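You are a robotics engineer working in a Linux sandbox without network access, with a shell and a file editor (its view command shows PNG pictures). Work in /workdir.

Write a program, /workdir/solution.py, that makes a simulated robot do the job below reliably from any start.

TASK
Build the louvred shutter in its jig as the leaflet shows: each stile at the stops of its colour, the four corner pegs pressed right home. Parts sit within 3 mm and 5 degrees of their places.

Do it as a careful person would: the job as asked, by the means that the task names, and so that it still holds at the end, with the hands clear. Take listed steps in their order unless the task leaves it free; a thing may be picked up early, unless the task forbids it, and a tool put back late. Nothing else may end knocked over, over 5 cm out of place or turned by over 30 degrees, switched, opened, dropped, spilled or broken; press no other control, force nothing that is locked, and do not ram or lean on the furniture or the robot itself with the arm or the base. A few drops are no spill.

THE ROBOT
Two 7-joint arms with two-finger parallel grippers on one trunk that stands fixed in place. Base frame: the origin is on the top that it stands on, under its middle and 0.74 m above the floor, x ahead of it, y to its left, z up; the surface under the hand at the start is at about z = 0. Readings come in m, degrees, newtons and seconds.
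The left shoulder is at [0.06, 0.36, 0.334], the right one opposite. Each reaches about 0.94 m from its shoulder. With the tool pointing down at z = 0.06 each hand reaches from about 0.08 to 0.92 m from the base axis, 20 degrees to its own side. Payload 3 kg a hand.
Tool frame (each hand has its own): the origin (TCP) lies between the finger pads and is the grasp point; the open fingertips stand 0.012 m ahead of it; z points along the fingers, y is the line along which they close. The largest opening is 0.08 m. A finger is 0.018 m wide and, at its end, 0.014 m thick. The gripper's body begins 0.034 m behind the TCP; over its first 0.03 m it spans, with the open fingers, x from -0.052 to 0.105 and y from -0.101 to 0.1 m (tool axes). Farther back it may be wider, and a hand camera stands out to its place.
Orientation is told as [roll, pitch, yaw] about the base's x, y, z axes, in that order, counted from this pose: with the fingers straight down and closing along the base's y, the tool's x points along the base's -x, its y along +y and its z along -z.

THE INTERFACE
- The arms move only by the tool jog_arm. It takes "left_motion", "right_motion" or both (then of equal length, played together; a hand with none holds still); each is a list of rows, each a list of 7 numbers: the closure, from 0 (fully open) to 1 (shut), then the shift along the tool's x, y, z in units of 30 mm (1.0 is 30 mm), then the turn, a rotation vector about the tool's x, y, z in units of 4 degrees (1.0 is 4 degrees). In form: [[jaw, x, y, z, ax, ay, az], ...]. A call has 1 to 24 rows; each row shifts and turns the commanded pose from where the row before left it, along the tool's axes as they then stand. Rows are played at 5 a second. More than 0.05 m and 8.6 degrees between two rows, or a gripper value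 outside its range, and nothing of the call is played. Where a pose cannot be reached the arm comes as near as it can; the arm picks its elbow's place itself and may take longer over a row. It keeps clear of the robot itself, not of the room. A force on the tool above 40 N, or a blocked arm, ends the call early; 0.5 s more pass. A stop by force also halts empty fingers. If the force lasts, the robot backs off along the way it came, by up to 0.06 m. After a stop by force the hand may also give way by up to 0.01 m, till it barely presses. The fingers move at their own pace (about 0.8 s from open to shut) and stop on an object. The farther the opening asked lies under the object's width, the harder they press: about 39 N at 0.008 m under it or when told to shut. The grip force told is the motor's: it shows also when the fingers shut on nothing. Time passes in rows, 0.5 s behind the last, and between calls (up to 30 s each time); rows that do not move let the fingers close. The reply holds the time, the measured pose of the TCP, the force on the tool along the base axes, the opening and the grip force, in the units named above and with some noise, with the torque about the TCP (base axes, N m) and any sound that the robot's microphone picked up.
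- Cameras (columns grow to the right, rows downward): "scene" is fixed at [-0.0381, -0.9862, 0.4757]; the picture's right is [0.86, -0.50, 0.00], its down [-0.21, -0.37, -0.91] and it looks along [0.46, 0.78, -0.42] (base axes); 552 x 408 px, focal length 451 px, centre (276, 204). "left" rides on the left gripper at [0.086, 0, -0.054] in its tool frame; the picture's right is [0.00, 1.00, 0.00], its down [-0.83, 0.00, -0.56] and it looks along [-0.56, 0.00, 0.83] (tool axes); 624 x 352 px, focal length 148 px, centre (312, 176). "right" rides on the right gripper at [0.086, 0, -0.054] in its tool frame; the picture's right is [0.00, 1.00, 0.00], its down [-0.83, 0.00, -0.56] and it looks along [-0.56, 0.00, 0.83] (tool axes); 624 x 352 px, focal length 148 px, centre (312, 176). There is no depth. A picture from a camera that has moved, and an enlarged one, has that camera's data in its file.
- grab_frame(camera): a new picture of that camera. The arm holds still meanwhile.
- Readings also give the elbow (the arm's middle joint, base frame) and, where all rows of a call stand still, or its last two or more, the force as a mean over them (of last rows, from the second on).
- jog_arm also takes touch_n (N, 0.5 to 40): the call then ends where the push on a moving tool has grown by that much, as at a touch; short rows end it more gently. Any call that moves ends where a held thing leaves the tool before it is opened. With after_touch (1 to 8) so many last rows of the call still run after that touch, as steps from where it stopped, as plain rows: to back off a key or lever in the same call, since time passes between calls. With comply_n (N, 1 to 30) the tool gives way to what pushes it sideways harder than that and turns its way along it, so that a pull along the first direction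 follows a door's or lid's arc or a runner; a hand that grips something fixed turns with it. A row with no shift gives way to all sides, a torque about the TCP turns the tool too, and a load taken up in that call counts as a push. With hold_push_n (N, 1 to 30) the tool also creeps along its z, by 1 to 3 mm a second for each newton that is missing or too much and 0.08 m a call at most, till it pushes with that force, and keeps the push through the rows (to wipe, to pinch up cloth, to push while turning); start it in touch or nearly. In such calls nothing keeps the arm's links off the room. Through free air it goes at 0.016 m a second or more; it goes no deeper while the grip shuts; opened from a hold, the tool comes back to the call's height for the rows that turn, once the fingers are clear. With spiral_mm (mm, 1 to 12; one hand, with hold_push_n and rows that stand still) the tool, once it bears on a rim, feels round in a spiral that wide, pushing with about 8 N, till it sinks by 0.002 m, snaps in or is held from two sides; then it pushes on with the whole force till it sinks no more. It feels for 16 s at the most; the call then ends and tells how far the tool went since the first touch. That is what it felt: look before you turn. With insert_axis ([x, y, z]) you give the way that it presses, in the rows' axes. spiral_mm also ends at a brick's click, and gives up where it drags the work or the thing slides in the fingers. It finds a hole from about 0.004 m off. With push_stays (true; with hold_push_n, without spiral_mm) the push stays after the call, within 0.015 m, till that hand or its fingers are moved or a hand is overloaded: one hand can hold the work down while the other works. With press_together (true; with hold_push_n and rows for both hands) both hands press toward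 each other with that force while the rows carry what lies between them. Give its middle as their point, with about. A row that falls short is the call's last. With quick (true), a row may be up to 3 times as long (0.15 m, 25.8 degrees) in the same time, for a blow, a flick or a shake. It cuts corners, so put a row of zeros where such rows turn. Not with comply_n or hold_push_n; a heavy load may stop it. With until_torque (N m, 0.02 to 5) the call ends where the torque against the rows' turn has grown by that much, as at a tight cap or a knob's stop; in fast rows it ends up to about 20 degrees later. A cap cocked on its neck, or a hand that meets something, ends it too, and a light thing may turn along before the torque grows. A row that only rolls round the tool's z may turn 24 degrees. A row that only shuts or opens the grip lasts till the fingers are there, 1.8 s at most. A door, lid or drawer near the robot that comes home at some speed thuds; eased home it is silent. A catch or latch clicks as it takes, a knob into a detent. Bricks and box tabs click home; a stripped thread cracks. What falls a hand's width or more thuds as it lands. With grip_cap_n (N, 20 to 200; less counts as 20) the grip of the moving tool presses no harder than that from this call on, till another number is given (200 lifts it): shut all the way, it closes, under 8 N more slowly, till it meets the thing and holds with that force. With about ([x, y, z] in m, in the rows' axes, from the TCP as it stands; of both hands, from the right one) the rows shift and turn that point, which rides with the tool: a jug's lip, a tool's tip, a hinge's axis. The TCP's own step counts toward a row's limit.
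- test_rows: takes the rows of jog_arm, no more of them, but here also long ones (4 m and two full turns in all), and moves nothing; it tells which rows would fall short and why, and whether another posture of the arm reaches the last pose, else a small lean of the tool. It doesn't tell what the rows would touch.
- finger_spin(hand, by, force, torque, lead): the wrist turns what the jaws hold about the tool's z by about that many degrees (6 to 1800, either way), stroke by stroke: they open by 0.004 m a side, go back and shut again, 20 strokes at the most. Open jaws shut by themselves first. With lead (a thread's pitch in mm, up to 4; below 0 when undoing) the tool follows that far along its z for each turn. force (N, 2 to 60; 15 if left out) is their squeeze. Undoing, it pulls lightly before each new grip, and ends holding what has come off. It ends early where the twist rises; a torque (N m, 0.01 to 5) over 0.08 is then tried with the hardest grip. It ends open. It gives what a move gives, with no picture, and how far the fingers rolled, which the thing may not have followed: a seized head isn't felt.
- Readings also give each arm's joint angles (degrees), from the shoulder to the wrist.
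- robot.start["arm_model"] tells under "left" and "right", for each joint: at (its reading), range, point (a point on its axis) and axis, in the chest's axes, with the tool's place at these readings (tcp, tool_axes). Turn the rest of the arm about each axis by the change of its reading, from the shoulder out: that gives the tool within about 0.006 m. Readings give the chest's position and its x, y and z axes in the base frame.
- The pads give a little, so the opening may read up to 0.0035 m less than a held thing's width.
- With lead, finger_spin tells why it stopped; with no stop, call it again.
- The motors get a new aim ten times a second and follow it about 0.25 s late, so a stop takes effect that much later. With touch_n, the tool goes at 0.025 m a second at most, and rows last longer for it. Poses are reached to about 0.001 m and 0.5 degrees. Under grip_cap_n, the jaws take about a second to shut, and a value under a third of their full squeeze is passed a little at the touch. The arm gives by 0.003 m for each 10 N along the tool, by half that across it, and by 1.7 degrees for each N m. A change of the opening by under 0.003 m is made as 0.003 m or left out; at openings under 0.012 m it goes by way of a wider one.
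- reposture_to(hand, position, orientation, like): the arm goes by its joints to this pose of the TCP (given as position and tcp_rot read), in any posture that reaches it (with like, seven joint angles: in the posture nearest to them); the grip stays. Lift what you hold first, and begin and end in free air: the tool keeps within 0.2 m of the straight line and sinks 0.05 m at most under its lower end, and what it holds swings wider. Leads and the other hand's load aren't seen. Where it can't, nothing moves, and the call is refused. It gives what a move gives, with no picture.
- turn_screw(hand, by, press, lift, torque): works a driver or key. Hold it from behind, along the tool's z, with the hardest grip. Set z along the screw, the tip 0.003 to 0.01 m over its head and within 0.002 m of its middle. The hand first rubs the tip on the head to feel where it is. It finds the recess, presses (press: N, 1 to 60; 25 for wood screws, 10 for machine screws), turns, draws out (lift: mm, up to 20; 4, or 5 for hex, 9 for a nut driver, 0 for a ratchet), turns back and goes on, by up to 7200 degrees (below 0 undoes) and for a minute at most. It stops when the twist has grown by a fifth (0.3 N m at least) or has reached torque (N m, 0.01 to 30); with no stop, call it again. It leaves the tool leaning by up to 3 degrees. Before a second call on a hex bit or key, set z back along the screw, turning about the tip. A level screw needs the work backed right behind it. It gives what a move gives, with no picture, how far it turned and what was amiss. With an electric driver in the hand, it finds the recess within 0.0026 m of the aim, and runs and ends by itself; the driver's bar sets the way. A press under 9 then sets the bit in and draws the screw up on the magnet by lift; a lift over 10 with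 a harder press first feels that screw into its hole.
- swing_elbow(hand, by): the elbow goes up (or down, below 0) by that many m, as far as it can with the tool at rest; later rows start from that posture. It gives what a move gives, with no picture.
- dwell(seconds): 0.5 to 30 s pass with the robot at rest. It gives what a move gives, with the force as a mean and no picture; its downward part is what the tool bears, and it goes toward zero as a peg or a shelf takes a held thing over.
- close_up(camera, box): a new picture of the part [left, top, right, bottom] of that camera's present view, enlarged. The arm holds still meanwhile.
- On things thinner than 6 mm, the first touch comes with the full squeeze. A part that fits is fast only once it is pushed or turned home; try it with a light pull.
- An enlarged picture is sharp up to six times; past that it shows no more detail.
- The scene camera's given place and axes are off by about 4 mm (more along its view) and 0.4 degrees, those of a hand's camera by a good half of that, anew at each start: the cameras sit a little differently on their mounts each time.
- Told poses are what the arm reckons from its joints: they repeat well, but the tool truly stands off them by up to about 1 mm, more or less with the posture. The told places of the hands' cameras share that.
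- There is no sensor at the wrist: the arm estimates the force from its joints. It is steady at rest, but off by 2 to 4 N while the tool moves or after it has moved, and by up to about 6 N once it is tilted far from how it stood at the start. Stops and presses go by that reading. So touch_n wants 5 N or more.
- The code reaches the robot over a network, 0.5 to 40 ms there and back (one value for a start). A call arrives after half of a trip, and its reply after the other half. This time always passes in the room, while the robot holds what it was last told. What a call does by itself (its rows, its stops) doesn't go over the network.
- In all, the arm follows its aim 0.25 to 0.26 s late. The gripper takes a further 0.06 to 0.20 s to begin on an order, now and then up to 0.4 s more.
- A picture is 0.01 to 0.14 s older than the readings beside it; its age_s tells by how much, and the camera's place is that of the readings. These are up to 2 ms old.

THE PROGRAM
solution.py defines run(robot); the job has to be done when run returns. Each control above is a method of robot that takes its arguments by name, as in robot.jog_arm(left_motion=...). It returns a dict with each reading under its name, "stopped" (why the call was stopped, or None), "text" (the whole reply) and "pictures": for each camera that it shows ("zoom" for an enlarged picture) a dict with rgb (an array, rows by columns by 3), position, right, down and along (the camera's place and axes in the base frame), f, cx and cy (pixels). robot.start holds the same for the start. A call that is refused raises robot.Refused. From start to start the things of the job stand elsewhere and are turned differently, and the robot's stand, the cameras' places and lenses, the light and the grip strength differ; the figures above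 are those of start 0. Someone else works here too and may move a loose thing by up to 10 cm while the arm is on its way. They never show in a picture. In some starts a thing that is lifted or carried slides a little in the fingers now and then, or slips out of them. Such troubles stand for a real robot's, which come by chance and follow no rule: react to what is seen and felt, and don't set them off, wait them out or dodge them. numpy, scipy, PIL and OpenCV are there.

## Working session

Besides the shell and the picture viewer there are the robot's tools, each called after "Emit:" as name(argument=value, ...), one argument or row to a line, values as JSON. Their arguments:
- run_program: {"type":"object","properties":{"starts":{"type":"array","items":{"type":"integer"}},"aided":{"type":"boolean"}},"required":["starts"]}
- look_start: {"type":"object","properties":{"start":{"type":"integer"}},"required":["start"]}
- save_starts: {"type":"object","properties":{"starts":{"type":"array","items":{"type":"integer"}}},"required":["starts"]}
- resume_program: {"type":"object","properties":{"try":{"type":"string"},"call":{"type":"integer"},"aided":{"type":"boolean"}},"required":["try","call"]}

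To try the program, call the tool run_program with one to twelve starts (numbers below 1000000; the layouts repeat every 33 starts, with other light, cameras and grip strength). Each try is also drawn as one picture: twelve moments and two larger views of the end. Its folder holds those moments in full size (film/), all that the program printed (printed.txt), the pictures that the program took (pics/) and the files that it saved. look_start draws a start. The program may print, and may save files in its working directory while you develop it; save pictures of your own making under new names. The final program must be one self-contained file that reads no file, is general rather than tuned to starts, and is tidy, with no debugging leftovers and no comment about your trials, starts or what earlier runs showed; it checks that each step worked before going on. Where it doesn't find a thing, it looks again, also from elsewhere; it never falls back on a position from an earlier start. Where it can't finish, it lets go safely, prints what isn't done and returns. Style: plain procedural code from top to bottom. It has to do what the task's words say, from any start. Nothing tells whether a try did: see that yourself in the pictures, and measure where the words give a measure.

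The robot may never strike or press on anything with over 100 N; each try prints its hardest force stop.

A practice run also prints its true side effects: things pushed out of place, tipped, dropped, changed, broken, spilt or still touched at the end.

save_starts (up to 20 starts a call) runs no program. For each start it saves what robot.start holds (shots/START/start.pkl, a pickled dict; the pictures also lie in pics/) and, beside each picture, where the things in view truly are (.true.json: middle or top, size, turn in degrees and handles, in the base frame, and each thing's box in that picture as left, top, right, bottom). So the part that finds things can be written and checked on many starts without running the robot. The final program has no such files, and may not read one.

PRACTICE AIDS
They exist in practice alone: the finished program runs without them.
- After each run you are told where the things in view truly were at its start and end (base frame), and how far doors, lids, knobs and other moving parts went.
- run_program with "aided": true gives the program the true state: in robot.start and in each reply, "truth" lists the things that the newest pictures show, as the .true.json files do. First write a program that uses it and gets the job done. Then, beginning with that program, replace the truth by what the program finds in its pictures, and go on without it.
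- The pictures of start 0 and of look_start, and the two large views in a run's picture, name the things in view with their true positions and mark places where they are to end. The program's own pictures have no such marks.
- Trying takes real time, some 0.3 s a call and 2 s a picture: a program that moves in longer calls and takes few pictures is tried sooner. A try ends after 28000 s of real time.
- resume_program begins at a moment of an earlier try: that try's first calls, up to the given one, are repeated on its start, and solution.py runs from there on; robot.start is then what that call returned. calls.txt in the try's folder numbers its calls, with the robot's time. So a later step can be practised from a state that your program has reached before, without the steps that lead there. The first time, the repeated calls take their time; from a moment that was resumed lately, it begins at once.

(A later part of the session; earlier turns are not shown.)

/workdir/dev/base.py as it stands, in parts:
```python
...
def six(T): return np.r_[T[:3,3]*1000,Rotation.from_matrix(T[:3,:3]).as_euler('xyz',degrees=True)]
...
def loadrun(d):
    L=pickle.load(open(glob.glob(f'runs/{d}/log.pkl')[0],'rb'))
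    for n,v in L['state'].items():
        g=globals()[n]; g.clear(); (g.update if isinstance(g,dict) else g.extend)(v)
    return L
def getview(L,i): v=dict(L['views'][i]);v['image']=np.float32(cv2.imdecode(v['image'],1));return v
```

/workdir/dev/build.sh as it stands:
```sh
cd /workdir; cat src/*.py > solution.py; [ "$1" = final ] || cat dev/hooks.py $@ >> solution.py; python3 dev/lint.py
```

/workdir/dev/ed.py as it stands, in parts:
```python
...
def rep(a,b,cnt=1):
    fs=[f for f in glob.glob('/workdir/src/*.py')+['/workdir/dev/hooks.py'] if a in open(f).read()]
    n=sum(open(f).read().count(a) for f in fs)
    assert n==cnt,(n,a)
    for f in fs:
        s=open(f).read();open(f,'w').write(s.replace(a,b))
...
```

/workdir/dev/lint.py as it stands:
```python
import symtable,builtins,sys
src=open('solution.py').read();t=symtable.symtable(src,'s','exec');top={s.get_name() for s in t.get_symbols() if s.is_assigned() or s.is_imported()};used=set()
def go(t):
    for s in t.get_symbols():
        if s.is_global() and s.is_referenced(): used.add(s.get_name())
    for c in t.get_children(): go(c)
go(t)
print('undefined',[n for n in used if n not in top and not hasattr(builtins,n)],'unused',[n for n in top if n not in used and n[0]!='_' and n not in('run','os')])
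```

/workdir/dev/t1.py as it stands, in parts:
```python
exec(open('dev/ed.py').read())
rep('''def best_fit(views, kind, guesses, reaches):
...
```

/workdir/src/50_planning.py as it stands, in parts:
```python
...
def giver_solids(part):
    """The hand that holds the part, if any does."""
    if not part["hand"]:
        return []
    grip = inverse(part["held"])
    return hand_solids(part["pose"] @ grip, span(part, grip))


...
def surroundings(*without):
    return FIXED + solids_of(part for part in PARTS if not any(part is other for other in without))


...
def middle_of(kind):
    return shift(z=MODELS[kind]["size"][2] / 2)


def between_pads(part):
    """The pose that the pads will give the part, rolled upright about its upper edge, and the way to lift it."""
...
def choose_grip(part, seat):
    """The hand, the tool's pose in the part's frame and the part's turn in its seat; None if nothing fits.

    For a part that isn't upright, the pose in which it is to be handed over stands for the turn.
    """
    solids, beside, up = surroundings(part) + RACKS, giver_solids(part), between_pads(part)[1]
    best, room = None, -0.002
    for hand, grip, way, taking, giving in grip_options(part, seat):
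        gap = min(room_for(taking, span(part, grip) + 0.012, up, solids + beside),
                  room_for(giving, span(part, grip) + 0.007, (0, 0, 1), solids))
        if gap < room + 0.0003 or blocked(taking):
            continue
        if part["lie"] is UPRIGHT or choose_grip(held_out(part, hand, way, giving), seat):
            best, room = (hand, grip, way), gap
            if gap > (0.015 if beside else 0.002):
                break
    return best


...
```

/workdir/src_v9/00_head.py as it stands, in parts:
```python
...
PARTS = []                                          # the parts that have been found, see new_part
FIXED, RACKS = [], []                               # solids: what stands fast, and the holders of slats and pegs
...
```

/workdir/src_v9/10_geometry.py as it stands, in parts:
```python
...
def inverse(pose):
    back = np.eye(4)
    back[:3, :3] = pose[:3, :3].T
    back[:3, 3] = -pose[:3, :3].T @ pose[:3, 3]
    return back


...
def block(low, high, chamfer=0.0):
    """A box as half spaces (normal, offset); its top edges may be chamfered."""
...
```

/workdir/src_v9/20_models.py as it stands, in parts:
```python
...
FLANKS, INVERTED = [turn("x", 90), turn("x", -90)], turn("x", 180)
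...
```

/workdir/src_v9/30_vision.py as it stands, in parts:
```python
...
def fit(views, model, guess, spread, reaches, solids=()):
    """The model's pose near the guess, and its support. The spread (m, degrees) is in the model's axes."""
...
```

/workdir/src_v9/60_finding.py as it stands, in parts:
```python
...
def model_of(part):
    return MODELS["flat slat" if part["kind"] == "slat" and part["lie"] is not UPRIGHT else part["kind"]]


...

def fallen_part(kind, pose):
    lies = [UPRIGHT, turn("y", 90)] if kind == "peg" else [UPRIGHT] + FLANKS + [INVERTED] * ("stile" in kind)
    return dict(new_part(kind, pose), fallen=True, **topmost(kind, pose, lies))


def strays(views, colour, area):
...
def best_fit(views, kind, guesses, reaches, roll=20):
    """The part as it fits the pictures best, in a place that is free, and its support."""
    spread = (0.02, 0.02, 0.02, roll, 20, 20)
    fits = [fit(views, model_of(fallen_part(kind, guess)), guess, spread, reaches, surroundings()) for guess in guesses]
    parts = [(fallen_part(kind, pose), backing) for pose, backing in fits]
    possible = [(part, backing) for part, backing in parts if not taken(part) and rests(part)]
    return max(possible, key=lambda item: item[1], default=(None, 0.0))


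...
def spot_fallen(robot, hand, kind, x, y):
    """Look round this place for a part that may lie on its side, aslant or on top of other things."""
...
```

```bash
cd /workdir && sed -n 215,275p src/60_finding.py; sed -n 142,149p src/20_models.py; grep -n "FLANKS\b.*=" src/*.py; grep -n "def peg_model" -A14 src/20_models.py; grep -n "^def fit" -A48 src/30_vision.py
```

```text
    hand = "left" if y > 0.1 else "right"
    JAWS.update(left=WIDE, right=WIDE)
    if part["fallen"] or racked(part):
        spot_fallen(robot, hand, part["kind"], x, y)
    if missing(part["kind"]):
        PARTS[:] = [other for other in PARTS
                    if other["seat"] is not None or apart(other["pose"], part["pose"])[0] > 0.12]
        survey(robot, [(hand, x, y), (hand, x + 0.08, y - 0.1 * SIDE[hand])] + STATIONS)


def comb(robot, kind):
    """Look all over the bench for a missing part, however it may lie. Tells whether one turned up."""
    count = missing(kind)
    survey(robot, STATIONS)
    for hand, x, y in sorted(STATIONS, key=lambda station: station[0] == "left"):
        if missing(kind) == count > 0:
            spot_fallen(robot, hand, kind, x, y)
    return missing(kind) < count


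def find_everything(robot):
    for hand in SIDE:
        SHOULDER[hand] = np.add(NOW["chest position"], robot.start["arm_model"][hand]["point"][0])
        column = block((-0.2, -0.075, 0), (0.075, 0.075, 0.42))
        cut = block((-0.2, -0.2, 0), (0.075, 0.075, 0.42))
        FIXED.extend(placed([np.vstack([column, placed([cut], turn("z", -45))[0]])], shift(*SHOULDER[hand][:2])))
        move(robot, hand, shift(z=max(0.0, 0.34 - AIM[hand][2, 3])) @ AIM[hand])
    FIXED.append(block((BENCH_DEPTH, -2, 0), (2, 2, 2)))
    jig = find_jig(robot)
    if jig is None:
        return "the jig wasn't found"
    leaflet = find_leaflet(robot, jig)
    if leaflet is None:
        return "the leaflet's stand wasn't found"
    FIXED.extend(placed(MODELS["leaflet"]["solids"], leaflet))
    for hand in SIDE:
        if not calibrate(robot, hand, jig):
            return "the jig couldn't be measured"
        if hand == "left":
            FIXED.extend(placed(MODELS["jig"]["solids"], JIG[hand]))
        survey(robot, [station for station in STATIONS[:5] if station[0] == hand])
    survey(robot, STATIONS[5:])
    for part in PARTS:
        RACKS.extend(placed(MODELS[part["kind"]].get("holder", []), part["pose"]))
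        HOMES.extend((part["kind"], part["pose"] @ turn("z", angle)) for angle in (0, 180))
    return None




MODELS = {"blue stile": stile_model("blue", -1), "red stile": stile_model("red", 1), "rail": rail_model(),
          "cover strip": strip_model(), "slat": slat_model(), "flat slat": flat_slat_model(),
          "louvre": shape(slat_edges(0.076), slat_model()["solids"]), "slat face": slat_face_model(),
          "peg": peg_model(), "jig": jig_model(), "leaflet": leaflet_model()}

# Grips from above: the height of the TCP over the part's foot, and the places along the part
src/20_models.py:8:FLANKS, INVERTED = [turn("x", 90), turn("x", -90)], turn("x", 180)
94:def peg_model(eye=(0.1, 0, 0.1)):
95-    """Its edges are the outline that is seen from the eye, a place in the peg's frame."""
96-    bearing, half = np.arctan2(eye[1], eye[0]), np.arccos(0.004 / max(np.hypot(*eye[:2]), 0.005))
97-    toward = np.array([np.cos(bearing), np.sin(bearing), 0])
98-    edges = [edge for z, radius in ((0.06, 0.0039), (0, 0.002)) for edge in ring(0, 0, z, radius)
99-             if np.mean(edge, 0) @ toward * np.sign((eye[2] - z) * (z - 0.03)) < 0.2 * radius]
100-    edges += [edge for edge in ring(0, 0, 0.006, 0.004)
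101-              if 0.004 < np.mean(edge, 0)[:2] @ eye[:2] / 0.004 < 0.002 + eye[2] / 3]
102-    edges += [[(0.004 * np.cos(a), 0.004 * np.sin(a), z) for z in (0.007, 0.059)]
103-              for a in (bearing - half, bearing + half)]
104-    sides = np.array([(1, 0, 0, 0.0037), (0.928, 0, -0.371, 0.0016), (0, 0, 1, 0.06), (0, 0, -1, 0)])
105-    solid = np.vstack([placed([sides], turn("z", a))[0] for a in range(0, 360, 30)])
106-    probes = [("peg", 1.0, z, -0.002, 0.002, -0.002, 0.002) for z in (0.028, 0.038, 0.048, 0.059)]
107-    model = shape(edges, [solid], 0.0015)
108-    return dict(model, numbers=np.zeros_like(model["numbers"]), probes=probes, size=(0.008, 0.008, 0.06), period=1,
120:def fit(views, model, guess, spread, reaches, solids=()):
121-    """The model's pose near the guess, and its support. The spread (m, degrees) is in the model's axes."""
122-    spread = np.maximum(np.r_[spread[:3], np.radians(spread[3:])], 1e-6)
123-    x, matches, hinge = np.zeros(6), [], model.get("hinge", 0.0)
124-
125-    def pose(x):
126-        return guess @ shift(z=hinge) @ twist(x) @ shift(z=-hinge)
127-
128-    for reach in reaches:
129-        matches = [match_edges(view, model, pose(x), list(solids), reach) for view in views]
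130-        matches = [match for match in matches if match]
131-        x = adjust(matches, lambda x, view: inverse(camera(view)) @ pose(x), x, spread, reach)
132-    return pose(x), support(matches, pose(x))
133-
134-
135-def ramp(values, low, high):
136-    return np.clip((values - low) / (high - low), 0, 1)
137-
138-
139-def colour_map(view, colour):
140-    """Per pixel: +1 where it has the colour, -1 where not, and 0 where the gripper is in the way."""
141-    if colour not in view:
142-        red, green, blue = np.moveaxis(view["image"], 2, 0)
143-        total = red + green + blue + 6
144-        warm, yellow = 100 * (red - green) / total, 100 * (green - blue) / total
145-        light = total / np.percentile(total, 45)
146-        glare = 3 * ramp(light, 1.15, 1.5)
147-        share = {"wood": ramp(warm + glare, 6.5, 8.5) * ramp(warm, 22, 16) * ramp(light, 0.85, 1.1),
148-                 "pale": ramp(warm, -0.5, 1.5) * ramp(warm, 8.5, 6.5) * ramp(yellow, 1.5, 3) * ramp(light, 1.25, 1.6),
149-                 "peg": ramp(warm, 11, 14) * ramp(warm, 31, 26) * ramp(light, 1.4, 1.1),
150-                 "red": ramp(warm, 22, 28),
151-                 "blue": ramp(yellow, -8, -14),
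152-                 "white": ramp(np.abs(warm), 5, 3) * ramp(light, 1.15, 1.45)}[colour]
153-        view[colour] = np.float32((2 * share - 1) * free_sight(view))
154-    return view[colour]
155-
156-
157-def free_sight(view):
158-    if "free" not in view:
159-        height, width = view["image"].shape[:2]
160-        spots = np.stack(np.meshgrid(np.arange(1.5, width, 4), np.arange(1.5, height, 4)), -1)
161-        rays = np.c_[(spots.reshape(-1, 2) - view["centre"]) / view["f"], np.ones(spots.size // 2)]
162-        shown = in_sight(view, apply(camera(view), 0.3 * rays), [], 0).reshape(spots.shape[:2])
163-        view["free"] = cv2.resize(np.float32(shown), (width, height))
164-    return view["free"]
165-
166-
167-def scan(views, model, area, yaws, cell=0.002, count=4, level=0.0):
168-    """The poses at which the model's colours fit best, with their scores; area is (x0, x1, y0, y1)."""
```

```bash
cd /workdir && python3 - <<'E'
exec(open('dev/ed.py').read())
rep('''def fallen_part(kind, pose):
''','''def fallen_part(kind, pose):
    """The part as it lies in this pose; a peg that stands steeply has slid down foot first."""
    if kind == "peg" and pose[2, 2] < -0.7:
        pose = pose @ middle_of(kind) @ INVERTED @ inverse(middle_of(kind))
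''')
rep('''    spread = (0.02, 0.02, 0.02, roll, 20, 20)
    fits = [fit(views, model_of(fallen_part(kind, guess)), guess, spread, reaches, surroundings()) for guess in guesses]
''','''    spread, solids = (0.02, 0.02, 0.02, roll, 20, 20), surroundings() + RACKS * (kind == "peg")
    fits = [fit(views, model_of(fallen_part(kind, guess)), guess, spread, reaches, solids) for guess in guesses]
''')
rep('''    solids, beside, up = surroundings(part) + RACKS, giver_solids(part), between_pads(part)[1]''',
'''    bench = block((-1, -1, -1), (1, 1, -0.006))
    solids, beside, up = surroundings(part) + RACKS + [bench], giver_solids(part), between_pads(part)[1]''')
E
grep -n "holder" src/20_models.py
cat > dev/t20.py <<'E'
exec(open('dev/base.py').read())
import re,sys
for d in sorted(glob.glob('runs/04[1-4]_*'))+sorted(glob.glob('runs/035_*')):
    txt=open(d+'/out.txt').read()
    F=re.findall(r'BEST of \d+ \[([\d, ]+)\] <peg(\[.*?\],[\d.]+)',txt)
    if not F: continue
    L=loadrun(d[5:])
    F=[([int(i) for i in a.split(',')],b) for a,b in F]
    for (a,ra),(b,rb) in zip(F,F[1:]):
        if b[-1]!=a[0]: continue
        PARTS[:]=L['views'][a[0]]['parts']
        sets=[[getview(L,i) for i in a],[getview(L,i) for i in b[:-1]]]
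        look_round=lambda *x: sets.pop(0)
        _bf=globals().setdefault('_bf0',best_fit);res=[]
        def best_fit(*x): r=_bf(*x);res.append(r[1]);return r
        m=[m for m in re.finditer(r'^(\d+) \S+ +>spot_fallen +\w+ peg (\S+) (\S+)',txt,re.M) if int(m[1])<a[0]][-1]
        n=len(PARTS);spot_fallen(None,'right','peg',float(m[2]),float(m[3]))
        print(d[5:],rb,'->',six(PARTS[-1]['pose']).round(1) if len(PARTS)>n else None,np.round(res,2))
E
timeout 550 python3 dev/t20.py
```

```text
6:# which it stands in its holder; hinge, the height about which a fit tilts it.
72:                holder=[block((x - 0.009, -0.019, -0.008), (x + 0.009, 0.019, 0.011)) for x in (-0.06, 0.06)])
111:                holder=[block((-0.025, -0.025, -0.004), (0.025, 0.025, 0.019))],
042_start83 [381.5 -381.1 4.2 -125.6 -89.6 24.3],0.9296 -> [ 381.5 -381.1    4.2 -132.7  -89.7   31.5] [0.93 0.94]
042_start93 [518.6 -5.1 4.1 105.7 -89.1 173.1],0.9277 -> [ 518.6   -5.1    4.  -113.7  -89.3   32.5] [0.94 0.88]
042_start93 [480.3 390.6 3.5 -161.6 -89.9 71.7],0.8542 -> [480.3 390.6   3.5 110.8 -89.6 159.3] [0.84 0.81]
042_start93 [470.1 224.7 4.1 -105.2 -89.3 -51.4],0.9091 -> [470.1 224.7   4.   99.1 -89.5 104.1] [0.89 0.86]
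042_start93 [391.1 -483.5 3.3 -3.1 -9.5 154.4],0.4688 -> [ 391.2 -483.6    3.3    5.5    8.2   -9.8] [0.97 0.91]
043_start108 [300.3 -204.1 1.5 3.2 -73.5 -68.7],0.6970 -> [ 300.3 -204.1    1.5   -2.   -73.4  -63.3] [0.76 0.69]
044_start107 [481.8 -349.7 -1.0 -0.0 -0.0 36.5],1.0000 -> [ 481.8 -349.7   -1.    -0.    -0.    45.6] [1. 1.]
044_start107 [526.8 -61.3 4.0 129.0 -89.3 157.0],0.9103 -> [526.8 -61.3   4.  167.1 -89.5 118.9] [0.94 0.9 ]
044_start107 [480.3 389.7 3.9 153.8 -89.9 116.6],0.8870 -> [480.4 389.7   3.9 -97.6 -89.3   8. ] [0.79 0.82]
044_start107 [487.6 342.3 4.0 75.4 -89.3 175.0],0.8250 -> [487.6 342.3   4.   77.6 -89.1 172.8] [0.93 0.84]
044_start109 [257.2 -394.1 3.9 133.0 -89.5 141.1],0.8276 -> [ 257.2 -394.1    3.8 -124.3  -88.9   38.4] [0.83 0.86]
044_start111 [309.1 -485.1 81.5 180.0 -0.1 -159.2],0.5000 -> [ 309.  -485.4    3.3   -0.3    0.4   36.1] [0.96 0.68]
044_start111 [309.1 -485.1 16.1 0.1 -0.2 -178.2],0.4677 -> [ 309.1 -485.4    3.1   -0.3    0.3   27. ] [0.94 0.75]
044_start118 [402.5 -297.1 4.1 108.6 -89.3 158.3],0.9733 -> [ 402.5 -297.1    4.1 -121.4  -89.5   28.3] [0.98 0.97]
035_start61 [240.7 167.3 67.8 23.2 24.4 -33.0],0.4912 -> [240.6 167.2  67.1  20.1  25.1 -37.4] [0.62 0.45]
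035_start61 [240.5 167.3 67.3 21.9 24.8 -34.7],0.5000 -> None [0.73 0.34]
035_start61 [240.6 167.2 67.3 21.6 24.9 -35.2],0.5536 -> [240.6 167.3  67.2 -22.3 -24.1 146.9] [0.66 0.56]
035_start61 [240.5 167.2 67.6 -18.4 -27.3 137.4],0.4512 -> [240.6 167.3  67.7  18.3  27.6 -43.4] [0.62 0.47]
035_start61 [240.7 167.3 67.9 23.8 22.8 -30.0],0.5179 -> [240.7 167.4  67.9  21.4  25.2 -35.8] [0.56 0.55]
035_start61 [261.2 139.0 26.1 -5.8 -28.7 -70.6],0.2258 -> [240.6 167.2  68.  -19.8 -26.4 140.8] [0.57 0.62]
035_start61 [452.6 -419.5 4.1 -72.4 -89.9 -108.1],0.8400 -> [ 452.6 -419.5    4.    84.   -89.2   95.5] [0.87 0.85]
035_start61 [452.5 -419.4 4.0 89.5 -89.1 90.0],0.8831 -> None [0.95 0.94]
035_start61 [452.5 -419.4 4.3 -179.7 -89.9 -0.8],0.9487 -> None [0.97 1.  ]
035_start61 [452.4 -419.6 3.9 -97.4 -89.0 -83.1],0.9136 -> None [0.95 1.  ]
035_start61 [452.7 -416.1 9.4 -168.6 -86.0 -19.6],0.4486 -> [ 452.2 -416.6    8.4 -156.1  -89.2  -30.3] [0.71 0.47]
035_start61 [452.6 -424.5 4.0 -96.8 -89.4 -84.0],0.8905 -> [ 453.2 -418.4    5.4  102.5  -89.1   71.4] [0.62 0.55]
035_start61 [511.6 -417.3 4.3 7.4 -87.3 -7.1],0.4368 -> [ 451.7 -417.6    7.3 -176.3  -87.1   -3.3] [0.73 0.47]
035_start61 [511.7 -416.3 2.5 -6.7 -85.1 8.1],0.4605 -> None [0.61 0.38]
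035_start61 [511.6 -420.6 12.8 -169.7 -84.7 166.4],0.4359 -> [ 453.2 -417.5    6.6 -170.   -88.6  -16.8] [0.72 0.53]
035_start61 [452.6 -424.4 3.9 149.7 -89.9 29.5],0.8724 -> [ 452.2 -417.9    5.9    0.8  -85.7  175.4] [0.71 0.5 ]
035_start63 [267.6 -485.1 3.7 0.3 -0.1 -0.7],0.8844 -> [ 267.6 -485.1    3.7    0.1   -0.3   33.8] [0.98 0.96]
035_start64 [425.7 -340.0 4.2 10.5 -89.9 -121.4],0.8625 -> [ 425.8 -340.1    4.1  -84.3  -89.3  -26.6] [0.9  0.91]
035_start67 [351.4 -484.7 3.1 -0.2 -0.6 34.5],0.5172 -> [ 351.3 -484.6    3.     0.5    0.5 -100.2] [0.93 0.83]
035_start71 [238.7 186.7 63.0 11.8 11.8 111.6],0.3818 -> None [0.37 0.4 ]
035_start71 [267.9 5.4 100.0 -179.8 -28.3 111.8],0.2801 -> None [0.5 0. ]
035_start71 [412.7 -85.5 55.4 -112.3 -89.7 112.5],0.3483 -> None [0.44 0.24]
035_start71 [242.6 196.1 113.8 179.9 -10.3 -109.5],0.4167 -> [239.2 186.7  66.1  -8.7 -17.2 -81.3] [0.62 0.46]
```

```bash
cd /workdir && sh dev/build.sh final && awk 'length>120' solution.py | head; wc -l solution.py; sh dev/build.sh
```

```text
undefined [] unused []
1727 solution.py
undefined [] unused []
```

Emit:
run_program(
  starts=[115,116,117,119,120,121,122,123,124,125,126,151],
)

```text
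start 115: the program ran to its end; ended at 989 s after 602 calls; force stops 1, the hardest at 40 N; side effects: none; picture: runs/047_start115/film.png
truly, at the start (base frame, m): front shutter stile middle [0.37, 0.338, 0.018], turned -1.0 degrees; cover strip middle [0.336, 0.412, 0.005], turned -4.0 degrees; shutter rail middle [0.497, -0.073, 0.023], turned 2.0 degrees; back shutter stile middle [0.343, 0.275, 0.018], turned 2.0 degrees; cover strip middle [0.395, 0.528, 0.005], turned 167.0 degrees; shutter rail middle [0.503, -0.325, 0.023], turned -14.0 degrees; louvre slat middle [0.29, -0.213, 0.023], turned -90.0 degrees; louvre slat middle [0.29, -0.247, 0.023], turned -90.0 degrees; louvre slat middle [0.29, -0.281, 0.023], turned -90.0 degrees; louvre slat middle [0.29, -0.315, 0.023], turned -90.0 degrees; louvre slat middle [0.29, -0.349, 0.023], turned -90.0 degrees; louvre slat middle [0.29, -0.383, 0.023], turned -90.0 degrees; louvre slat middle [0.29, -0.417, 0.023], turned -90.0 degrees; corner peg middle [0.267, -0.485, 0.034], turned -90.0 degrees; corner peg middle [0.309, -0.485, 0.034], turned -90.0 degrees; corner peg middle [0.351, -0.485, 0.034], turned -90.0 degrees
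truly, at the end (base frame, m): front shutter stile middle [0.238, 0.03, 0.03], turned -90.0 degrees; cover strip middle [0.432, 0.03, 0.052], turned -90.0 degrees; shutter rail middle [0.335, 0.18, 0.035], turned 90.0 degrees; back shutter stile middle [0.432, 0.03, 0.03], turned -90.0 degrees; cover strip middle [0.239, 0.03, 0.052], turned 90.0 degrees; shutter rail middle [0.335, -0.12, 0.035], turned -90.0 degrees; louvre slat middle [0.335, 0.132, 0.032], turned -90.0 degrees; louvre slat middle [0.335, 0.1, 0.032], turned -90.0 degrees; louvre slat middle [0.335, 0.068, 0.032], turned -90.0 degrees; louvre slat middle [0.335, 0.036, 0.032], turned -90.0 degrees; louvre slat middle [0.335, 0.004, 0.032], turned -90.0 degrees; louvre slat middle [0.335, -0.028, 0.032], turned -90.0 degrees; louvre slat middle [0.335, -0.06, 0.032], turned -90.0 degrees; corner peg middle [0.239, -0.119, 0.045], turned 1.0 degrees; corner peg middle [0.432, 0.18, 0.045], turned -1.0 degrees; corner peg middle [0.432, -0.119, 0.045], turned -29.0 degrees
The shutter is built.

start 116: the program ran to its end; ended at 1016 s after 631 calls; force stops 2, the hardest at 47 N; side effects: none; picture: runs/047_start116/film.png
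truly, at the start (base frame, m): front shutter stile middle [0.349, 0.361, 0.018], turned -179.0 degrees; cover strip middle [0.315, 0.435, 0.005], turned 1.0 degrees; shutter rail middle [0.424, -0.287, 0.023], turned -3.0 degrees; back shutter stile middle [0.37, 0.268, 0.018], turned 1.0 degrees; cover strip middle [0.465, 0.574, 0.005], turned -19.0 degrees; shutter rail middle [0.617, -0.308, 0.023], turned 105.0 degrees; louvre slat middle [0.29, -0.213, 0.023], turned -90.0 degrees; louvre slat middle [0.29, -0.247, 0.023], turned -90.0 degrees; louvre slat middle [0.29, -0.281, 0.023], turned -90.0 degrees; louvre slat middle [0.29, -0.315, 0.023], turned -90.0 degrees; louvre slat middle [0.29, -0.349, 0.023], turned -90.0 degrees; louvre slat middle [0.29, -0.383, 0.023], turned -90.0 degrees; louvre slat middle [0.29, -0.417, 0.023], turned -90.0 degrees; corner peg middle [0.309, -0.485, 0.034], turned -90.0 degrees; corner peg middle [0.351, -0.485, 0.034], turned -90.0 degrees; corner peg middle [0.393, -0.485, 0.034], turned -90.0 degrees
truly, at the end (base frame, m): front shutter stile middle [0.238, 0.03, 0.03], turned -90.0 degrees; cover strip middle [0.432, 0.03, 0.052], turned -90.0 degrees; shutter rail middle [0.335, 0.18, 0.035], turned 90.0 degrees; back shutter stile middle [0.432, 0.03, 0.03], turned -90.0 degrees; cover strip middle [0.238, 0.03, 0.052], turned -90.0 degrees; shutter rail middle [0.335, -0.12, 0.035], turned 90.0 degrees; louvre slat middle [0.335, 0.132, 0.032], turned -90.0 degrees; louvre slat middle [0.336, 0.1, 0.032], turned -90.0 degrees; louvre slat middle [0.335, 0.068, 0.032], turned -90.0 degrees; louvre slat middle [0.335, 0.036, 0.032], turned -90.0 degrees; louvre slat middle [0.335, 0.004, 0.032], turned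 -90.0 degrees; louvre slat middle [0.335, -0.028, 0.032], turned -90.0 degrees; louvre slat middle [0.335, -0.06, 0.032], turned -90.0 degrees; corner peg middle [0.238, -0.119, 0.045], turned -1.0 degrees; corner peg middle [0.432, 0.18, 0.045], turned -2.0 degrees; corner peg middle [0.433, -0.12, 0.045], turned -28.0 degrees
The shutter is built.

start 117: the program ran to its end; ended at 995 s after 598 calls; force stops 1, the hardest at 51 N; side effects: none; picture: runs/047_start117/film.png
truly, at the start (base frame, m): front shutter stile middle [0.405, 0.335, 0.018], turned -1.0 degrees; cover strip middle [0.322, 0.428, 0.005], turned -5.0 degrees; shutter rail middle [0.427, -0.304, 0.023], turned 1.0 degrees; back shutter stile middle [0.345, 0.261, 0.018], turned -4.0 degrees; cover strip middle [0.402, 0.563, 0.005], turned 174.0 degrees; shutter rail middle [0.514, -0.305, 0.023], turned -1.0 degrees; louvre slat middle [0.29, -0.213, 0.023], turned -90.0 degrees; louvre slat middle [0.29, -0.247, 0.023], turned -90.0 degrees; louvre slat middle [0.29, -0.281, 0.023], turned -90.0 degrees; louvre slat middle [0.29, -0.315, 0.023], turned -90.0 degrees; louvre slat middle [0.29, -0.349, 0.023], turned -90.0 degrees; louvre slat middle [0.29, -0.383, 0.023], turned -90.0 degrees; louvre slat middle [0.29, -0.417, 0.023], turned -90.0 degrees; corner peg middle [0.267, -0.485, 0.034], turned -90.0 degrees; corner peg middle [0.309, -0.485, 0.034], turned -90.0 degrees; corner peg middle [0.351, -0.485, 0.034], turned -90.0 degrees
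truly, at the end (base frame, m): front shutter stile middle [0.238, 0.03, 0.03], turned -90.0 degrees; cover strip middle [0.432, 0.03, 0.052], turned -90.0 degrees; shutter rail middle [0.335, 0.18, 0.035], turned 90.0 degrees; back shutter stile middle [0.432, 0.03, 0.03], turned -90.0 degrees; cover strip middle [0.239, 0.03, 0.052], turned 90.0 degrees; shutter rail middle [0.335, -0.12, 0.035], turned -90.0 degrees; louvre slat middle [0.334, 0.132, 0.032], turned -90.0 degrees; louvre slat middle [0.335, 0.1, 0.032], turned -90.0 degrees; louvre slat middle [0.335, 0.068, 0.032], turned -90.0 degrees; louvre slat middle [0.336, 0.036, 0.032], turned -90.0 degrees; louvre slat middle [0.334, 0.004, 0.032], turned -90.0 degrees; louvre slat middle [0.335, -0.028, 0.032], turned -90.0 degrees; louvre slat middle [0.334, -0.06, 0.032], turned -90.0 degrees; corner peg middle [0.239, -0.119, 0.045], turned 3.0 degrees; corner peg middle [0.432, 0.18, 0.045], turned 0.0 degrees; corner peg middle [0.432, -0.12, 0.045], turned -26.0 degrees
The shutter is built.

start 119: the program ran to its end; ended at 1122 s after 656 calls; force stops 0; side effects: none; picture: runs/047_start119/film.png
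truly, at the start (base frame, m): front shutter stile middle [0.378, 0.337, 0.018], turned -1.0 degrees; cover strip middle [0.364, 0.416, 0.005], turned 0.0 degrees; shutter rail middle [0.431, -0.316, 0.023], turned 5.0 degrees; back shutter stile middle [0.37, 0.275, 0.018], turned 0.0 degrees; cover strip middle [0.315, 0.495, 0.005], turned 8.0 degrees; shutter rail middle [0.577, -0.353, 0.023], turned 40.0 degrees; louvre slat middle [0.29, -0.213, 0.023], turned -90.0 degrees; louvre slat middle [0.29, -0.247, 0.023], turned -90.0 degrees; louvre slat middle [0.29, -0.281, 0.023], turned -90.0 degrees; louvre slat middle [0.29, -0.315, 0.023], turned -90.0 degrees; louvre slat middle [0.29, -0.349, 0.023], turned -90.0 degrees; louvre slat middle [0.29, -0.383, 0.023], turned -90.0 degrees; louvre slat middle [0.29, -0.417, 0.023], turned -90.0 degrees; corner peg middle [0.309, -0.485, 0.034], turned -90.0 degrees; corner peg middle [0.351, -0.485, 0.034], turned -90.0 degrees; corner peg middle [0.393, -0.485, 0.034], turned -90.0 degrees
truly, at the end (base frame, m): front shutter stile middle [0.238, 0.03, 0.03], turned -90.0 degrees; cover strip middle [0.432, 0.03, 0.052], turned -90.0 degrees; shutter rail middle [0.335, 0.18, 0.035], turned 90.0 degrees; back shutter stile middle [0.432, 0.03, 0.03], turned -90.0 degrees; cover strip middle [0.239, 0.03, 0.052], turned -90.0 degrees; shutter rail middle [0.335, -0.12, 0.035], turned 90.0 degrees; louvre slat middle [0.335, 0.132, 0.032], turned 90.0 degrees; louvre slat middle [0.335, 0.1, 0.032], turned -90.0 degrees; louvre slat middle [0.334, 0.068, 0.032], turned -90.0 degrees; louvre slat middle [0.335, 0.036, 0.032], turned -90.0 degrees; louvre slat middle [0.335, 0.004, 0.032], turned -90.0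 degrees; louvre slat middle [0.335, -0.028, 0.032], turned -90.0 degrees; louvre slat middle [0.336, -0.06, 0.032], turned -90.0 degrees; corner peg middle [0.238, -0.12, 0.045], turned 5.0 degrees; corner peg middle [0.432, 0.18, 0.045], turned -5.0 degrees; corner peg middle [0.432, -0.12, 0.045], turned -34.0 degrees
The shutter is built.

start 120: the program ran to its end; ended at 1215 s after 703 calls; force stops 0; side effects: none; picture: runs/047_start120/film.png
truly, at the start (base frame, m): front shutter stile middle [0.39, 0.341, 0.018], turned 2.0 degrees; cover strip middle [0.408, 0.405, 0.005], turned -1.0 degrees; shutter rail middle [0.438, -0.285, 0.023], turned -5.0 degrees; back shutter stile middle [0.371, 0.25, 0.018], turned 2.0 degrees; cover strip middle [0.394, 0.524, 0.005], turned -14.0 degrees; shutter rail middle [0.627, -0.31, 0.023], turned 179.0 degrees; louvre slat middle [0.29, -0.213, 0.023], turned -90.0 degrees; louvre slat middle [0.29, -0.247, 0.023], turned -90.0 degrees; louvre slat middle [0.29, -0.281, 0.023], turned -90.0 degrees; louvre slat middle [0.29, -0.315, 0.023], turned -90.0 degrees; louvre slat middle [0.29, -0.349, 0.023], turned -90.0 degrees; louvre slat middle [0.29, -0.383, 0.023], turned -90.0 degrees; louvre slat middle [0.29, -0.417, 0.023], turned -90.0 degrees; corner peg middle [0.267, -0.485, 0.034], turned -90.0 degrees; corner peg middle [0.309, -0.485, 0.034], turned -90.0 degrees; corner peg middle [0.351, -0.485, 0.034], turned -90.0 degrees
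truly, at the end (base frame, m): front shutter stile middle [0.238, 0.03, 0.03], turned -90.0 degrees; cover strip middle [0.432, 0.03, 0.052], turned -90.0 degrees; shutter rail middle [0.335, 0.18, 0.035], turned 90.0 degrees; back shutter stile middle [0.432, 0.03, 0.03], turned -90.0 degrees; cover strip middle [0.238, 0.03, 0.052], turned -90.0 degrees; shutter rail middle [0.335, -0.12, 0.035], turned 90.0 degrees; louvre slat middle [0.335, 0.132, 0.032], turned -90.0 degrees; louvre slat middle [0.336, 0.1, 0.032], turned -90.0 degrees; louvre slat middle [0.336, 0.068, 0.032], turned -90.0 degrees; louvre slat middle [0.335, 0.036, 0.032], turned -90.0 degrees; louvre slat middle [0.334, 0.004, 0.032], turned -90.0 degrees; louvre slat middle [0.336, -0.028, 0.032], turned -90.0 degrees; louvre slat middle [0.335, -0.06, 0.032], turned -90.0 degrees; corner peg middle [0.238, -0.119, 0.045], turned 2.0 degrees; corner peg middle [0.432, 0.18, 0.045], turned 1.0 degrees; corner peg middle [0.432, -0.12, 0.045], turned 29.0 degrees
The shutter is built.

start 121: the program ran to its end; ended at 1003 s after 599 calls; force stops 1, the hardest at 40 N; side effects: none; picture: runs/047_start121/film.png
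truly, at the start (base frame, m): front shutter stile middle [0.308, 0.335, 0.018], turned 1.0 degrees; cover strip middle [0.421, 0.413, 0.005], turned -8.0 degrees; shutter rail middle [0.39, -0.58, 0.023], turned 75.0 degrees; back shutter stile middle [0.333, 0.265, 0.018], turned -2.0 degrees; cover strip middle [0.252, 0.571, 0.005], turned -22.0 degrees; shutter rail middle [0.565, -0.361, 0.023], turned -127.0 degrees; louvre slat middle [0.29, -0.213, 0.023], turned -90.0 degrees; louvre slat middle [0.29, -0.247, 0.023], turned -90.0 degrees; louvre slat middle [0.29, -0.281, 0.023], turned -90.0 degrees; louvre slat middle [0.29, -0.315, 0.023], turned -90.0 degrees; louvre slat middle [0.29, -0.349, 0.023], turned -90.0 degrees; louvre slat middle [0.29, -0.383, 0.023], turned -90.0 degrees; louvre slat middle [0.29, -0.417, 0.023], turned -90.0 degrees; corner peg middle [0.351, -0.485, 0.034], turned -90.0 degrees; corner peg middle [0.393, -0.485, 0.034], turned -90.0 degrees; shutter leaflet middle [0.656, 0.014, 0.133], turned -90.0 degrees
truly, at the end (base frame, m): front shutter stile middle [0.238, 0.03, 0.03], turned -90.0 degrees; cover strip middle [0.432, 0.03, 0.052], turned -90.0 degrees; shutter rail middle [0.335, -0.12, 0.035], turned 90.0 degrees; back shutter stile middle [0.432, 0.03, 0.03], turned -90.0 degrees; cover strip middle [0.239, 0.03, 0.052], turned -90.0 degrees; shutter rail middle [0.335, 0.18, 0.035], turned 90.0 degrees; louvre slat middle [0.334, 0.132, 0.032], turned -90.0 degrees; louvre slat middle [0.335, 0.1, 0.032], turned -90.0 degrees; louvre slat middle [0.334, 0.068, 0.032], turned -90.0 degrees; louvre slat middle [0.335, 0.036, 0.032], turned -90.0 degrees; louvre slat middle [0.336, 0.004, 0.032], turned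 -90.0 degrees; louvre slat middle [0.336, -0.028, 0.032], turned -90.0 degrees; louvre slat middle [0.334, -0.06, 0.032], turned -90.0 degrees; corner peg middle [0.239, -0.12, 0.045], turned 1.0 degrees; corner peg middle [0.432, 0.18, 0.045], turned -1.0 degrees; corner peg middle [0.432, -0.12, 0.045], turned -30.0 degrees
The shutter is built.

start 122: the program ran to its end; ended at 998 s after 603 calls; force stops 1, the hardest at 40 N; side effects: none; picture: runs/047_start122/film.png
truly, at the start (base frame, m): front shutter stile middle [0.37, 0.342, 0.018], turned -4.0 degrees; cover strip middle [0.365, 0.434, 0.005], turned 0.0 degrees; shutter rail middle [0.419, -0.282, 0.023], turned -1.0 degrees; back shutter stile middle [0.284, 0.255, 0.018], turned -179.0 degrees; cover strip middle [0.336, 0.533, 0.005], turned -170.0 degrees; shutter rail middle [0.365, -0.557, 0.023], turned -101.0 degrees; louvre slat middle [0.29, -0.213, 0.023], turned -90.0 degrees; louvre slat middle [0.29, -0.247, 0.023], turned -90.0 degrees; louvre slat middle [0.29, -0.281, 0.023], turned -90.0 degrees; louvre slat middle [0.29, -0.315, 0.023], turned -90.0 degrees; louvre slat middle [0.29, -0.349, 0.023], turned -90.0 degrees; louvre slat middle [0.29, -0.383, 0.023], turned -90.0 degrees; louvre slat middle [0.29, -0.417, 0.023], turned -90.0 degrees; corner peg middle [0.267, -0.485, 0.034], turned -90.0 degrees; corner peg middle [0.309, -0.485, 0.034], turned -90.0 degrees; corner peg middle [0.351, -0.485, 0.034], turned -90.0 degrees
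truly, at the end (base frame, m): front shutter stile middle [0.238, 0.03, 0.03], turned -90.0 degrees; cover strip middle [0.432, 0.03, 0.052], turned -90.0 degrees; shutter rail middle [0.335, 0.18, 0.035], turned 90.0 degrees; back shutter stile middle [0.432, 0.03, 0.03], turned -90.0 degrees; cover strip middle [0.238, 0.03, 0.052], turned 90.0 degrees; shutter rail middle [0.335, -0.12, 0.035], turned -90.0 degrees; louvre slat middle [0.336, 0.132, 0.032], turned -90.0 degrees; louvre slat middle [0.335, 0.1, 0.032], turned -90.0 degrees; louvre slat middle [0.335, 0.068, 0.032], turned -90.0 degrees; louvre slat middle [0.336, 0.036, 0.032], turned -90.0 degrees; louvre slat middle [0.335, 0.004, 0.032], turned -90.0 degrees; louvre slat middle [0.335, -0.028, 0.032], turned -90.0 degrees; louvre slat middle [0.336, -0.06, 0.032], turned -90.0 degrees; corner peg middle [0.238, -0.12, 0.044], turned 0.0 degrees; corner peg middle [0.433, 0.18, 0.045], turned -1.0 degrees; corner peg middle [0.432, -0.12, 0.045], turned -30.0 degrees
The shutter is built.

start 123: the program ran to its end; ended at 1071 s after 644 calls; force stops 0; side effects: none; picture: runs/047_start123/film.png
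truly, at the start (base frame, m): front shutter stile middle [0.337, 0.349, 0.018], turned 0.0 degrees; cover strip middle [0.384, 0.425, 0.005], turned 0.0 degrees; shutter rail middle [0.638, -0.354, 0.023], turned 161.0 degrees; back shutter stile middle [0.302, 0.258, 0.018], turned 7.0 degrees; cover strip middle [0.303, 0.512, 0.005], turned 0.0 degrees; shutter rail middle [0.511, -0.433, 0.023], turned -10.0 degrees; louvre slat middle [0.29, -0.213, 0.023], turned -90.0 degrees; louvre slat middle [0.29, -0.247, 0.023], turned -90.0 degrees; louvre slat middle [0.29, -0.281, 0.023], turned -90.0 degrees; louvre slat middle [0.29, -0.315, 0.023], turned -90.0 degrees; louvre slat middle [0.29, -0.349, 0.023], turned -90.0 degrees; louvre slat middle [0.29, -0.383, 0.023], turned -90.0 degrees; louvre slat middle [0.29, -0.417, 0.023], turned -90.0 degrees; corner peg middle [0.267, -0.485, 0.034], turned -90.0 degrees; corner peg middle [0.309, -0.485, 0.034], turned -90.0 degrees; corner peg middle [0.351, -0.485, 0.034], turned -90.0 degrees
truly, at the end (base frame, m): front shutter stile middle [0.238, 0.03, 0.03], turned -90.0 degrees; cover strip middle [0.432, 0.03, 0.052], turned -90.0 degrees; shutter rail middle [0.335, 0.18, 0.035], turned 90.0 degrees; back shutter stile middle [0.432, 0.03, 0.03], turned -90.0 degrees; cover strip middle [0.238, 0.03, 0.052], turned -90.0 degrees; shutter rail middle [0.335, -0.12, 0.035], turned -90.0 degrees; louvre slat middle [0.336, 0.132, 0.032], turned -90.0 degrees; louvre slat middle [0.334, 0.1, 0.032], turned -90.0 degrees; louvre slat middle [0.335, 0.068, 0.032], turned -90.0 degrees; louvre slat middle [0.335, 0.036, 0.032], turned -90.0 degrees; louvre slat middle [0.335, 0.004, 0.032], turned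 -90.0 degrees; louvre slat middle [0.336, -0.028, 0.032], turned -90.0 degrees; louvre slat middle [0.334, -0.06, 0.032], turned -90.0 degrees; corner peg middle [0.238, -0.12, 0.045], turned -1.0 degrees; corner peg middle [0.432, -0.12, 0.045], turned -30.0 degrees
The shutter is built.

start 124: the program ran to its end; ended at 2146 s after 1031 calls; force stops 2, the hardest at 52 N; side effects: none; picture: runs/047_start124/film.png
truly, at the start (base frame, m): front shutter stile middle [0.38, 0.351, 0.018], turned 1.0 degrees; cover strip middle [0.295, 0.432, 0.005], turned -4.0 degrees; shutter rail middle [0.427, -0.293, 0.023], turned 6.0 degrees; back shutter stile middle [0.271, 0.269, 0.018], turned -5.0 degrees; cover strip middle [0.239, 0.522, 0.005], turned 172.0 degrees; shutter rail middle [0.642, -0.282, 0.023], turned 48.0 degrees; louvre slat middle [0.29, -0.213, 0.023], turned -90.0 degrees; louvre slat middle [0.29, -0.247, 0.023], turned -90.0 degrees; louvre slat middle [0.29, -0.281, 0.023], turned -90.0 degrees; louvre slat middle [0.29, -0.315, 0.023], turned -90.0 degrees; louvre slat middle [0.29, -0.349, 0.023], turned -90.0 degrees; louvre slat middle [0.29, -0.383, 0.023], turned -90.0 degrees; louvre slat middle [0.29, -0.417, 0.023], turned -90.0 degrees; corner peg middle [0.267, -0.485, 0.034], turned -90.0 degrees; corner peg middle [0.309, -0.485, 0.034], turned -90.0 degrees; corner peg middle [0.351, -0.485, 0.034], turned -90.0 degrees
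truly, at the end (base frame, m): front shutter stile middle [0.238, 0.03, 0.03], turned -90.0 degrees; cover strip middle [0.432, 0.03, 0.052], turned -90.0 degrees; shutter rail middle [0.335, 0.18, 0.035], turned 90.0 degrees; back shutter stile middle [0.432, 0.03, 0.03], turned -90.0 degrees; cover strip middle [0.238, 0.03, 0.052], turned 90.0 degrees; shutter rail middle [0.335, -0.12, 0.035], turned -90.0 degrees; louvre slat middle [0.334, 0.132, 0.032], turned -90.0 degrees; louvre slat middle [0.335, 0.1, 0.032], turned -90.0 degrees; louvre slat middle [0.335, -0.06, 0.032], turned -90.0 degrees; louvre slat middle [0.336, 0.068, 0.032], turned -90.0 degrees; louvre slat middle [0.335, 0.036, 0.032], turned -90.0 degrees; louvre slat middle [0.335, 0.004, 0.032], turned -90.0 degrees; louvre slat middle [0.335, -0.028, 0.032], turned -90.0 degrees; corner peg middle [0.238, -0.12, 0.045], turned 0.0 degrees; corner peg middle [0.432, -0.12, 0.045], turned -29.0 degrees
The shutter is built.

start 125: the program ran to its end; ended at 998 s after 611 calls; force stops 0; side effects: none; picture: runs/047_start125/film.png
truly, at the start (base frame, m): front shutter stile middle [0.305, 0.346, 0.018], turned 5.0 degrees; cover strip middle [0.382, 0.424, 0.005], turned -1.0 degrees; shutter rail middle [0.425, -0.288, 0.023], turned 4.0 degrees; back shutter stile middle [0.34, 0.261, 0.018], turned 1.0 degrees; cover strip middle [0.295, 0.506, 0.005], turned -9.0 degrees; shutter rail middle [0.585, -0.398, 0.023], turned 118.0 degrees; louvre slat middle [0.29, -0.213, 0.023], turned -90.0 degrees; louvre slat middle [0.29, -0.247, 0.023], turned -90.0 degrees; louvre slat middle [0.29, -0.281, 0.023], turned -90.0 degrees; louvre slat middle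 [0.29, -0.315, 0.023], turned -90.0 degrees; louvre slat middle [0.29, -0.349, 0.023], turned -90.0 degrees; louvre slat middle [0.29, -0.383, 0.023], turned -90.0 degrees; louvre slat middle [0.29, -0.417, 0.023], turned -90.0 degrees; corner peg middle [0.267, -0.485, 0.034], turned -90.0 degrees; corner peg middle [0.309, -0.485, 0.034], turned -90.0 degrees; corner peg middle [0.351, -0.485, 0.034], turned -90.0 degrees
truly, at the end (base frame, m): front shutter stile middle [0.238, 0.03, 0.03], turned -90.0 degrees; cover strip middle [0.432, 0.03, 0.052], turned -90.0 degrees; shutter rail middle [0.335, 0.18, 0.035], turned 90.0 degrees; back shutter stile middle [0.432, 0.03, 0.03], turned -90.0 degrees; cover strip middle [0.238, 0.03, 0.052], turned -90.0 degrees; shutter rail middle [0.335, -0.12, 0.035], turned 90.0 degrees; louvre slat middle [0.335, 0.132, 0.032], turned -90.0 degrees; louvre slat middle [0.335, 0.1, 0.032], turned -90.0 degrees; louvre slat middle [0.335, 0.068, 0.032], turned -90.0 degrees; louvre slat middle [0.335, 0.036, 0.032], turned -90.0 degrees; louvre slat middle [0.335, 0.004, 0.032], turned -90.0 degrees; louvre slat middle [0.335, -0.028, 0.032], turned -90.0 degrees; louvre slat middle [0.336, -0.06, 0.032], turned -90.0 degrees; corner peg middle [0.239, -0.12, 0.045], turned 2.0 degrees; corner peg middle [0.238, 0.18, 0.045], turned 3.0 degrees; corner peg middle [0.432, 0.18, 0.045], turned 1.0 degrees
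The shutter is built.

start 126: the program ran to its end; ended at 1020 s after 616 calls; force stops 0; side effects: none; picture: runs/047_start126/film.png
truly, at the start (base frame, m): front shutter stile middle [0.461, 0.348, 0.018], turned 4.0 degrees; cover strip middle [0.403, 0.416, 0.005], turned 0.0 degrees; shutter rail middle [0.425, -0.285, 0.023], turned -6.0 degrees; back shutter stile middle [0.358, 0.253, 0.018], turned -1.0 degrees; cover strip middle [0.409, 0.551, 0.005], turned -156.0 degrees; shutter rail middle [0.537, -0.298, 0.023], turned -5.0 degrees; louvre slat middle [0.29, -0.213, 0.023], turned -90.0 degrees; louvre slat middle [0.29, -0.247, 0.023], turned -90.0 degrees; louvre slat middle [0.29, -0.281, 0.023], turned -90.0 degrees; louvre slat middle [0.29, -0.315, 0.023], turned -90.0 degrees; louvre slat middle [0.29, -0.349, 0.023], turned -90.0 degrees; louvre slat middle [0.29, -0.383, 0.023], turned -90.0 degrees; louvre slat middle [0.29, -0.417, 0.023], turned -90.0 degrees; corner peg middle [0.309, -0.485, 0.034], turned -90.0 degrees; corner peg middle [0.351, -0.485, 0.034], turned -90.0 degrees; corner peg middle [0.393, -0.485, 0.034], turned -90.0 degrees
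truly, at the end (base frame, m): front shutter stile middle [0.238, 0.03, 0.03], turned -90.0 degrees; cover strip middle [0.432, 0.03, 0.052], turned -90.0 degrees; shutter rail middle [0.335, 0.18, 0.035], turned 90.0 degrees; back shutter stile middle [0.432, 0.03, 0.03], turned -90.0 degrees; cover strip middle [0.238, 0.03, 0.052], turned 90.0 degrees; shutter rail middle [0.335, -0.12, 0.035], turned -90.0 degrees; louvre slat middle [0.335, 0.132, 0.032], turned -90.0 degrees; louvre slat middle [0.335, 0.1, 0.032], turned -90.0 degrees; louvre slat middle [0.336, 0.068, 0.032], turned -90.0 degrees; louvre slat middle [0.335, 0.036, 0.032], turned -90.0 degrees; louvre slat middle [0.334, 0.004, 0.032], turned -90.0 degrees; louvre slat middle [0.335, -0.028, 0.032], turned -90.0 degrees; louvre slat middle [0.334, -0.06, 0.032], turned -90.0 degrees; corner peg middle [0.238, -0.12, 0.045], turned 0.0 degrees; corner peg middle [0.432, 0.18, 0.045], turned -1.0 degrees; corner peg middle [0.432, -0.12, 0.045], turned -30.0 degrees
The shutter is built.

start 151: the program ran to its end; ended at 2312 s after 1425 calls; force stops 0; side effects: none; picture: runs/047_start151/film.png
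truly, at the start (base frame, m): front shutter stile middle [0.378, 0.339, 0.018], turned 1.0 degrees; cover strip middle [0.303, 0.425, 0.005], turned 1.0 degrees; shutter rail middle [0.433, -0.309, 0.023], turned -1.0 degrees; back shutter stile middle [0.282, 0.25, 0.018], turned -2.0 degrees; cover strip middle [0.441, 0.543, 0.005], turned 22.0 degrees; shutter rail middle [0.694, -0.347, 0.023], turned 160.0 degrees; louvre slat middle [0.29, -0.213, 0.023], turned -90.0 degrees; louvre slat middle [0.29, -0.247, 0.023], turned -90.0 degrees; louvre slat middle [0.29, -0.281, 0.023], turned -90.0 degrees; louvre slat middle [0.29, -0.315, 0.023], turned -90.0 degrees; louvre slat middle [0.29, -0.349, 0.023], turned -90.0 degrees; louvre slat middle [0.29, -0.383, 0.023], turned -90.0 degrees; louvre slat middle [0.29, -0.417, 0.023], turned -90.0 degrees; corner peg middle [0.267, -0.485, 0.034], turned -90.0 degrees; corner peg middle [0.309, -0.485, 0.034], turned -90.0 degrees; corner peg middle [0.351, -0.485, 0.034], turned -90.0 degrees
truly, at the end (base frame, m): front shutter stile middle [0.238, 0.03, 0.03], turned -90.0 degrees; cover strip middle [0.432, 0.03, 0.054], turned -90.0 degrees; shutter rail middle [0.335, 0.18, 0.035], turned 90.0 degrees; back shutter stile middle [0.432, 0.03, 0.03], turned -90.0 degrees; cover strip middle [0.238, 0.03, 0.052], turned -90.0 degrees; shutter rail middle [0.335, -0.12, 0.035], turned 90.0 degrees; louvre slat middle [0.336, 0.131, 0.032], turned -90.0 degrees; louvre slat middle [0.335, 0.099, 0.032], turned -90.0 degrees; louvre slat middle [0.335, 0.067, 0.032], turned -90.0 degrees; louvre slat middle [0.334, 0.035, 0.032], turned -90.0 degrees; louvre slat middle [0.334, 0.003, 0.032], turned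 -90.0 degrees; louvre slat middle [0.335, -0.029, 0.032], turned -90.0 degrees; louvre slat middle [0.335, -0.061, 0.032], turned -90.0 degrees; corner peg middle [0.238, -0.12, 0.045], turned 0.0 degrees; corner peg middle [0.432, 0.18, 0.045], turned 0.0 degrees; corner peg middle [0.432, -0.12, 0.045], turned -30.0 degrees
The shutter is built.
```

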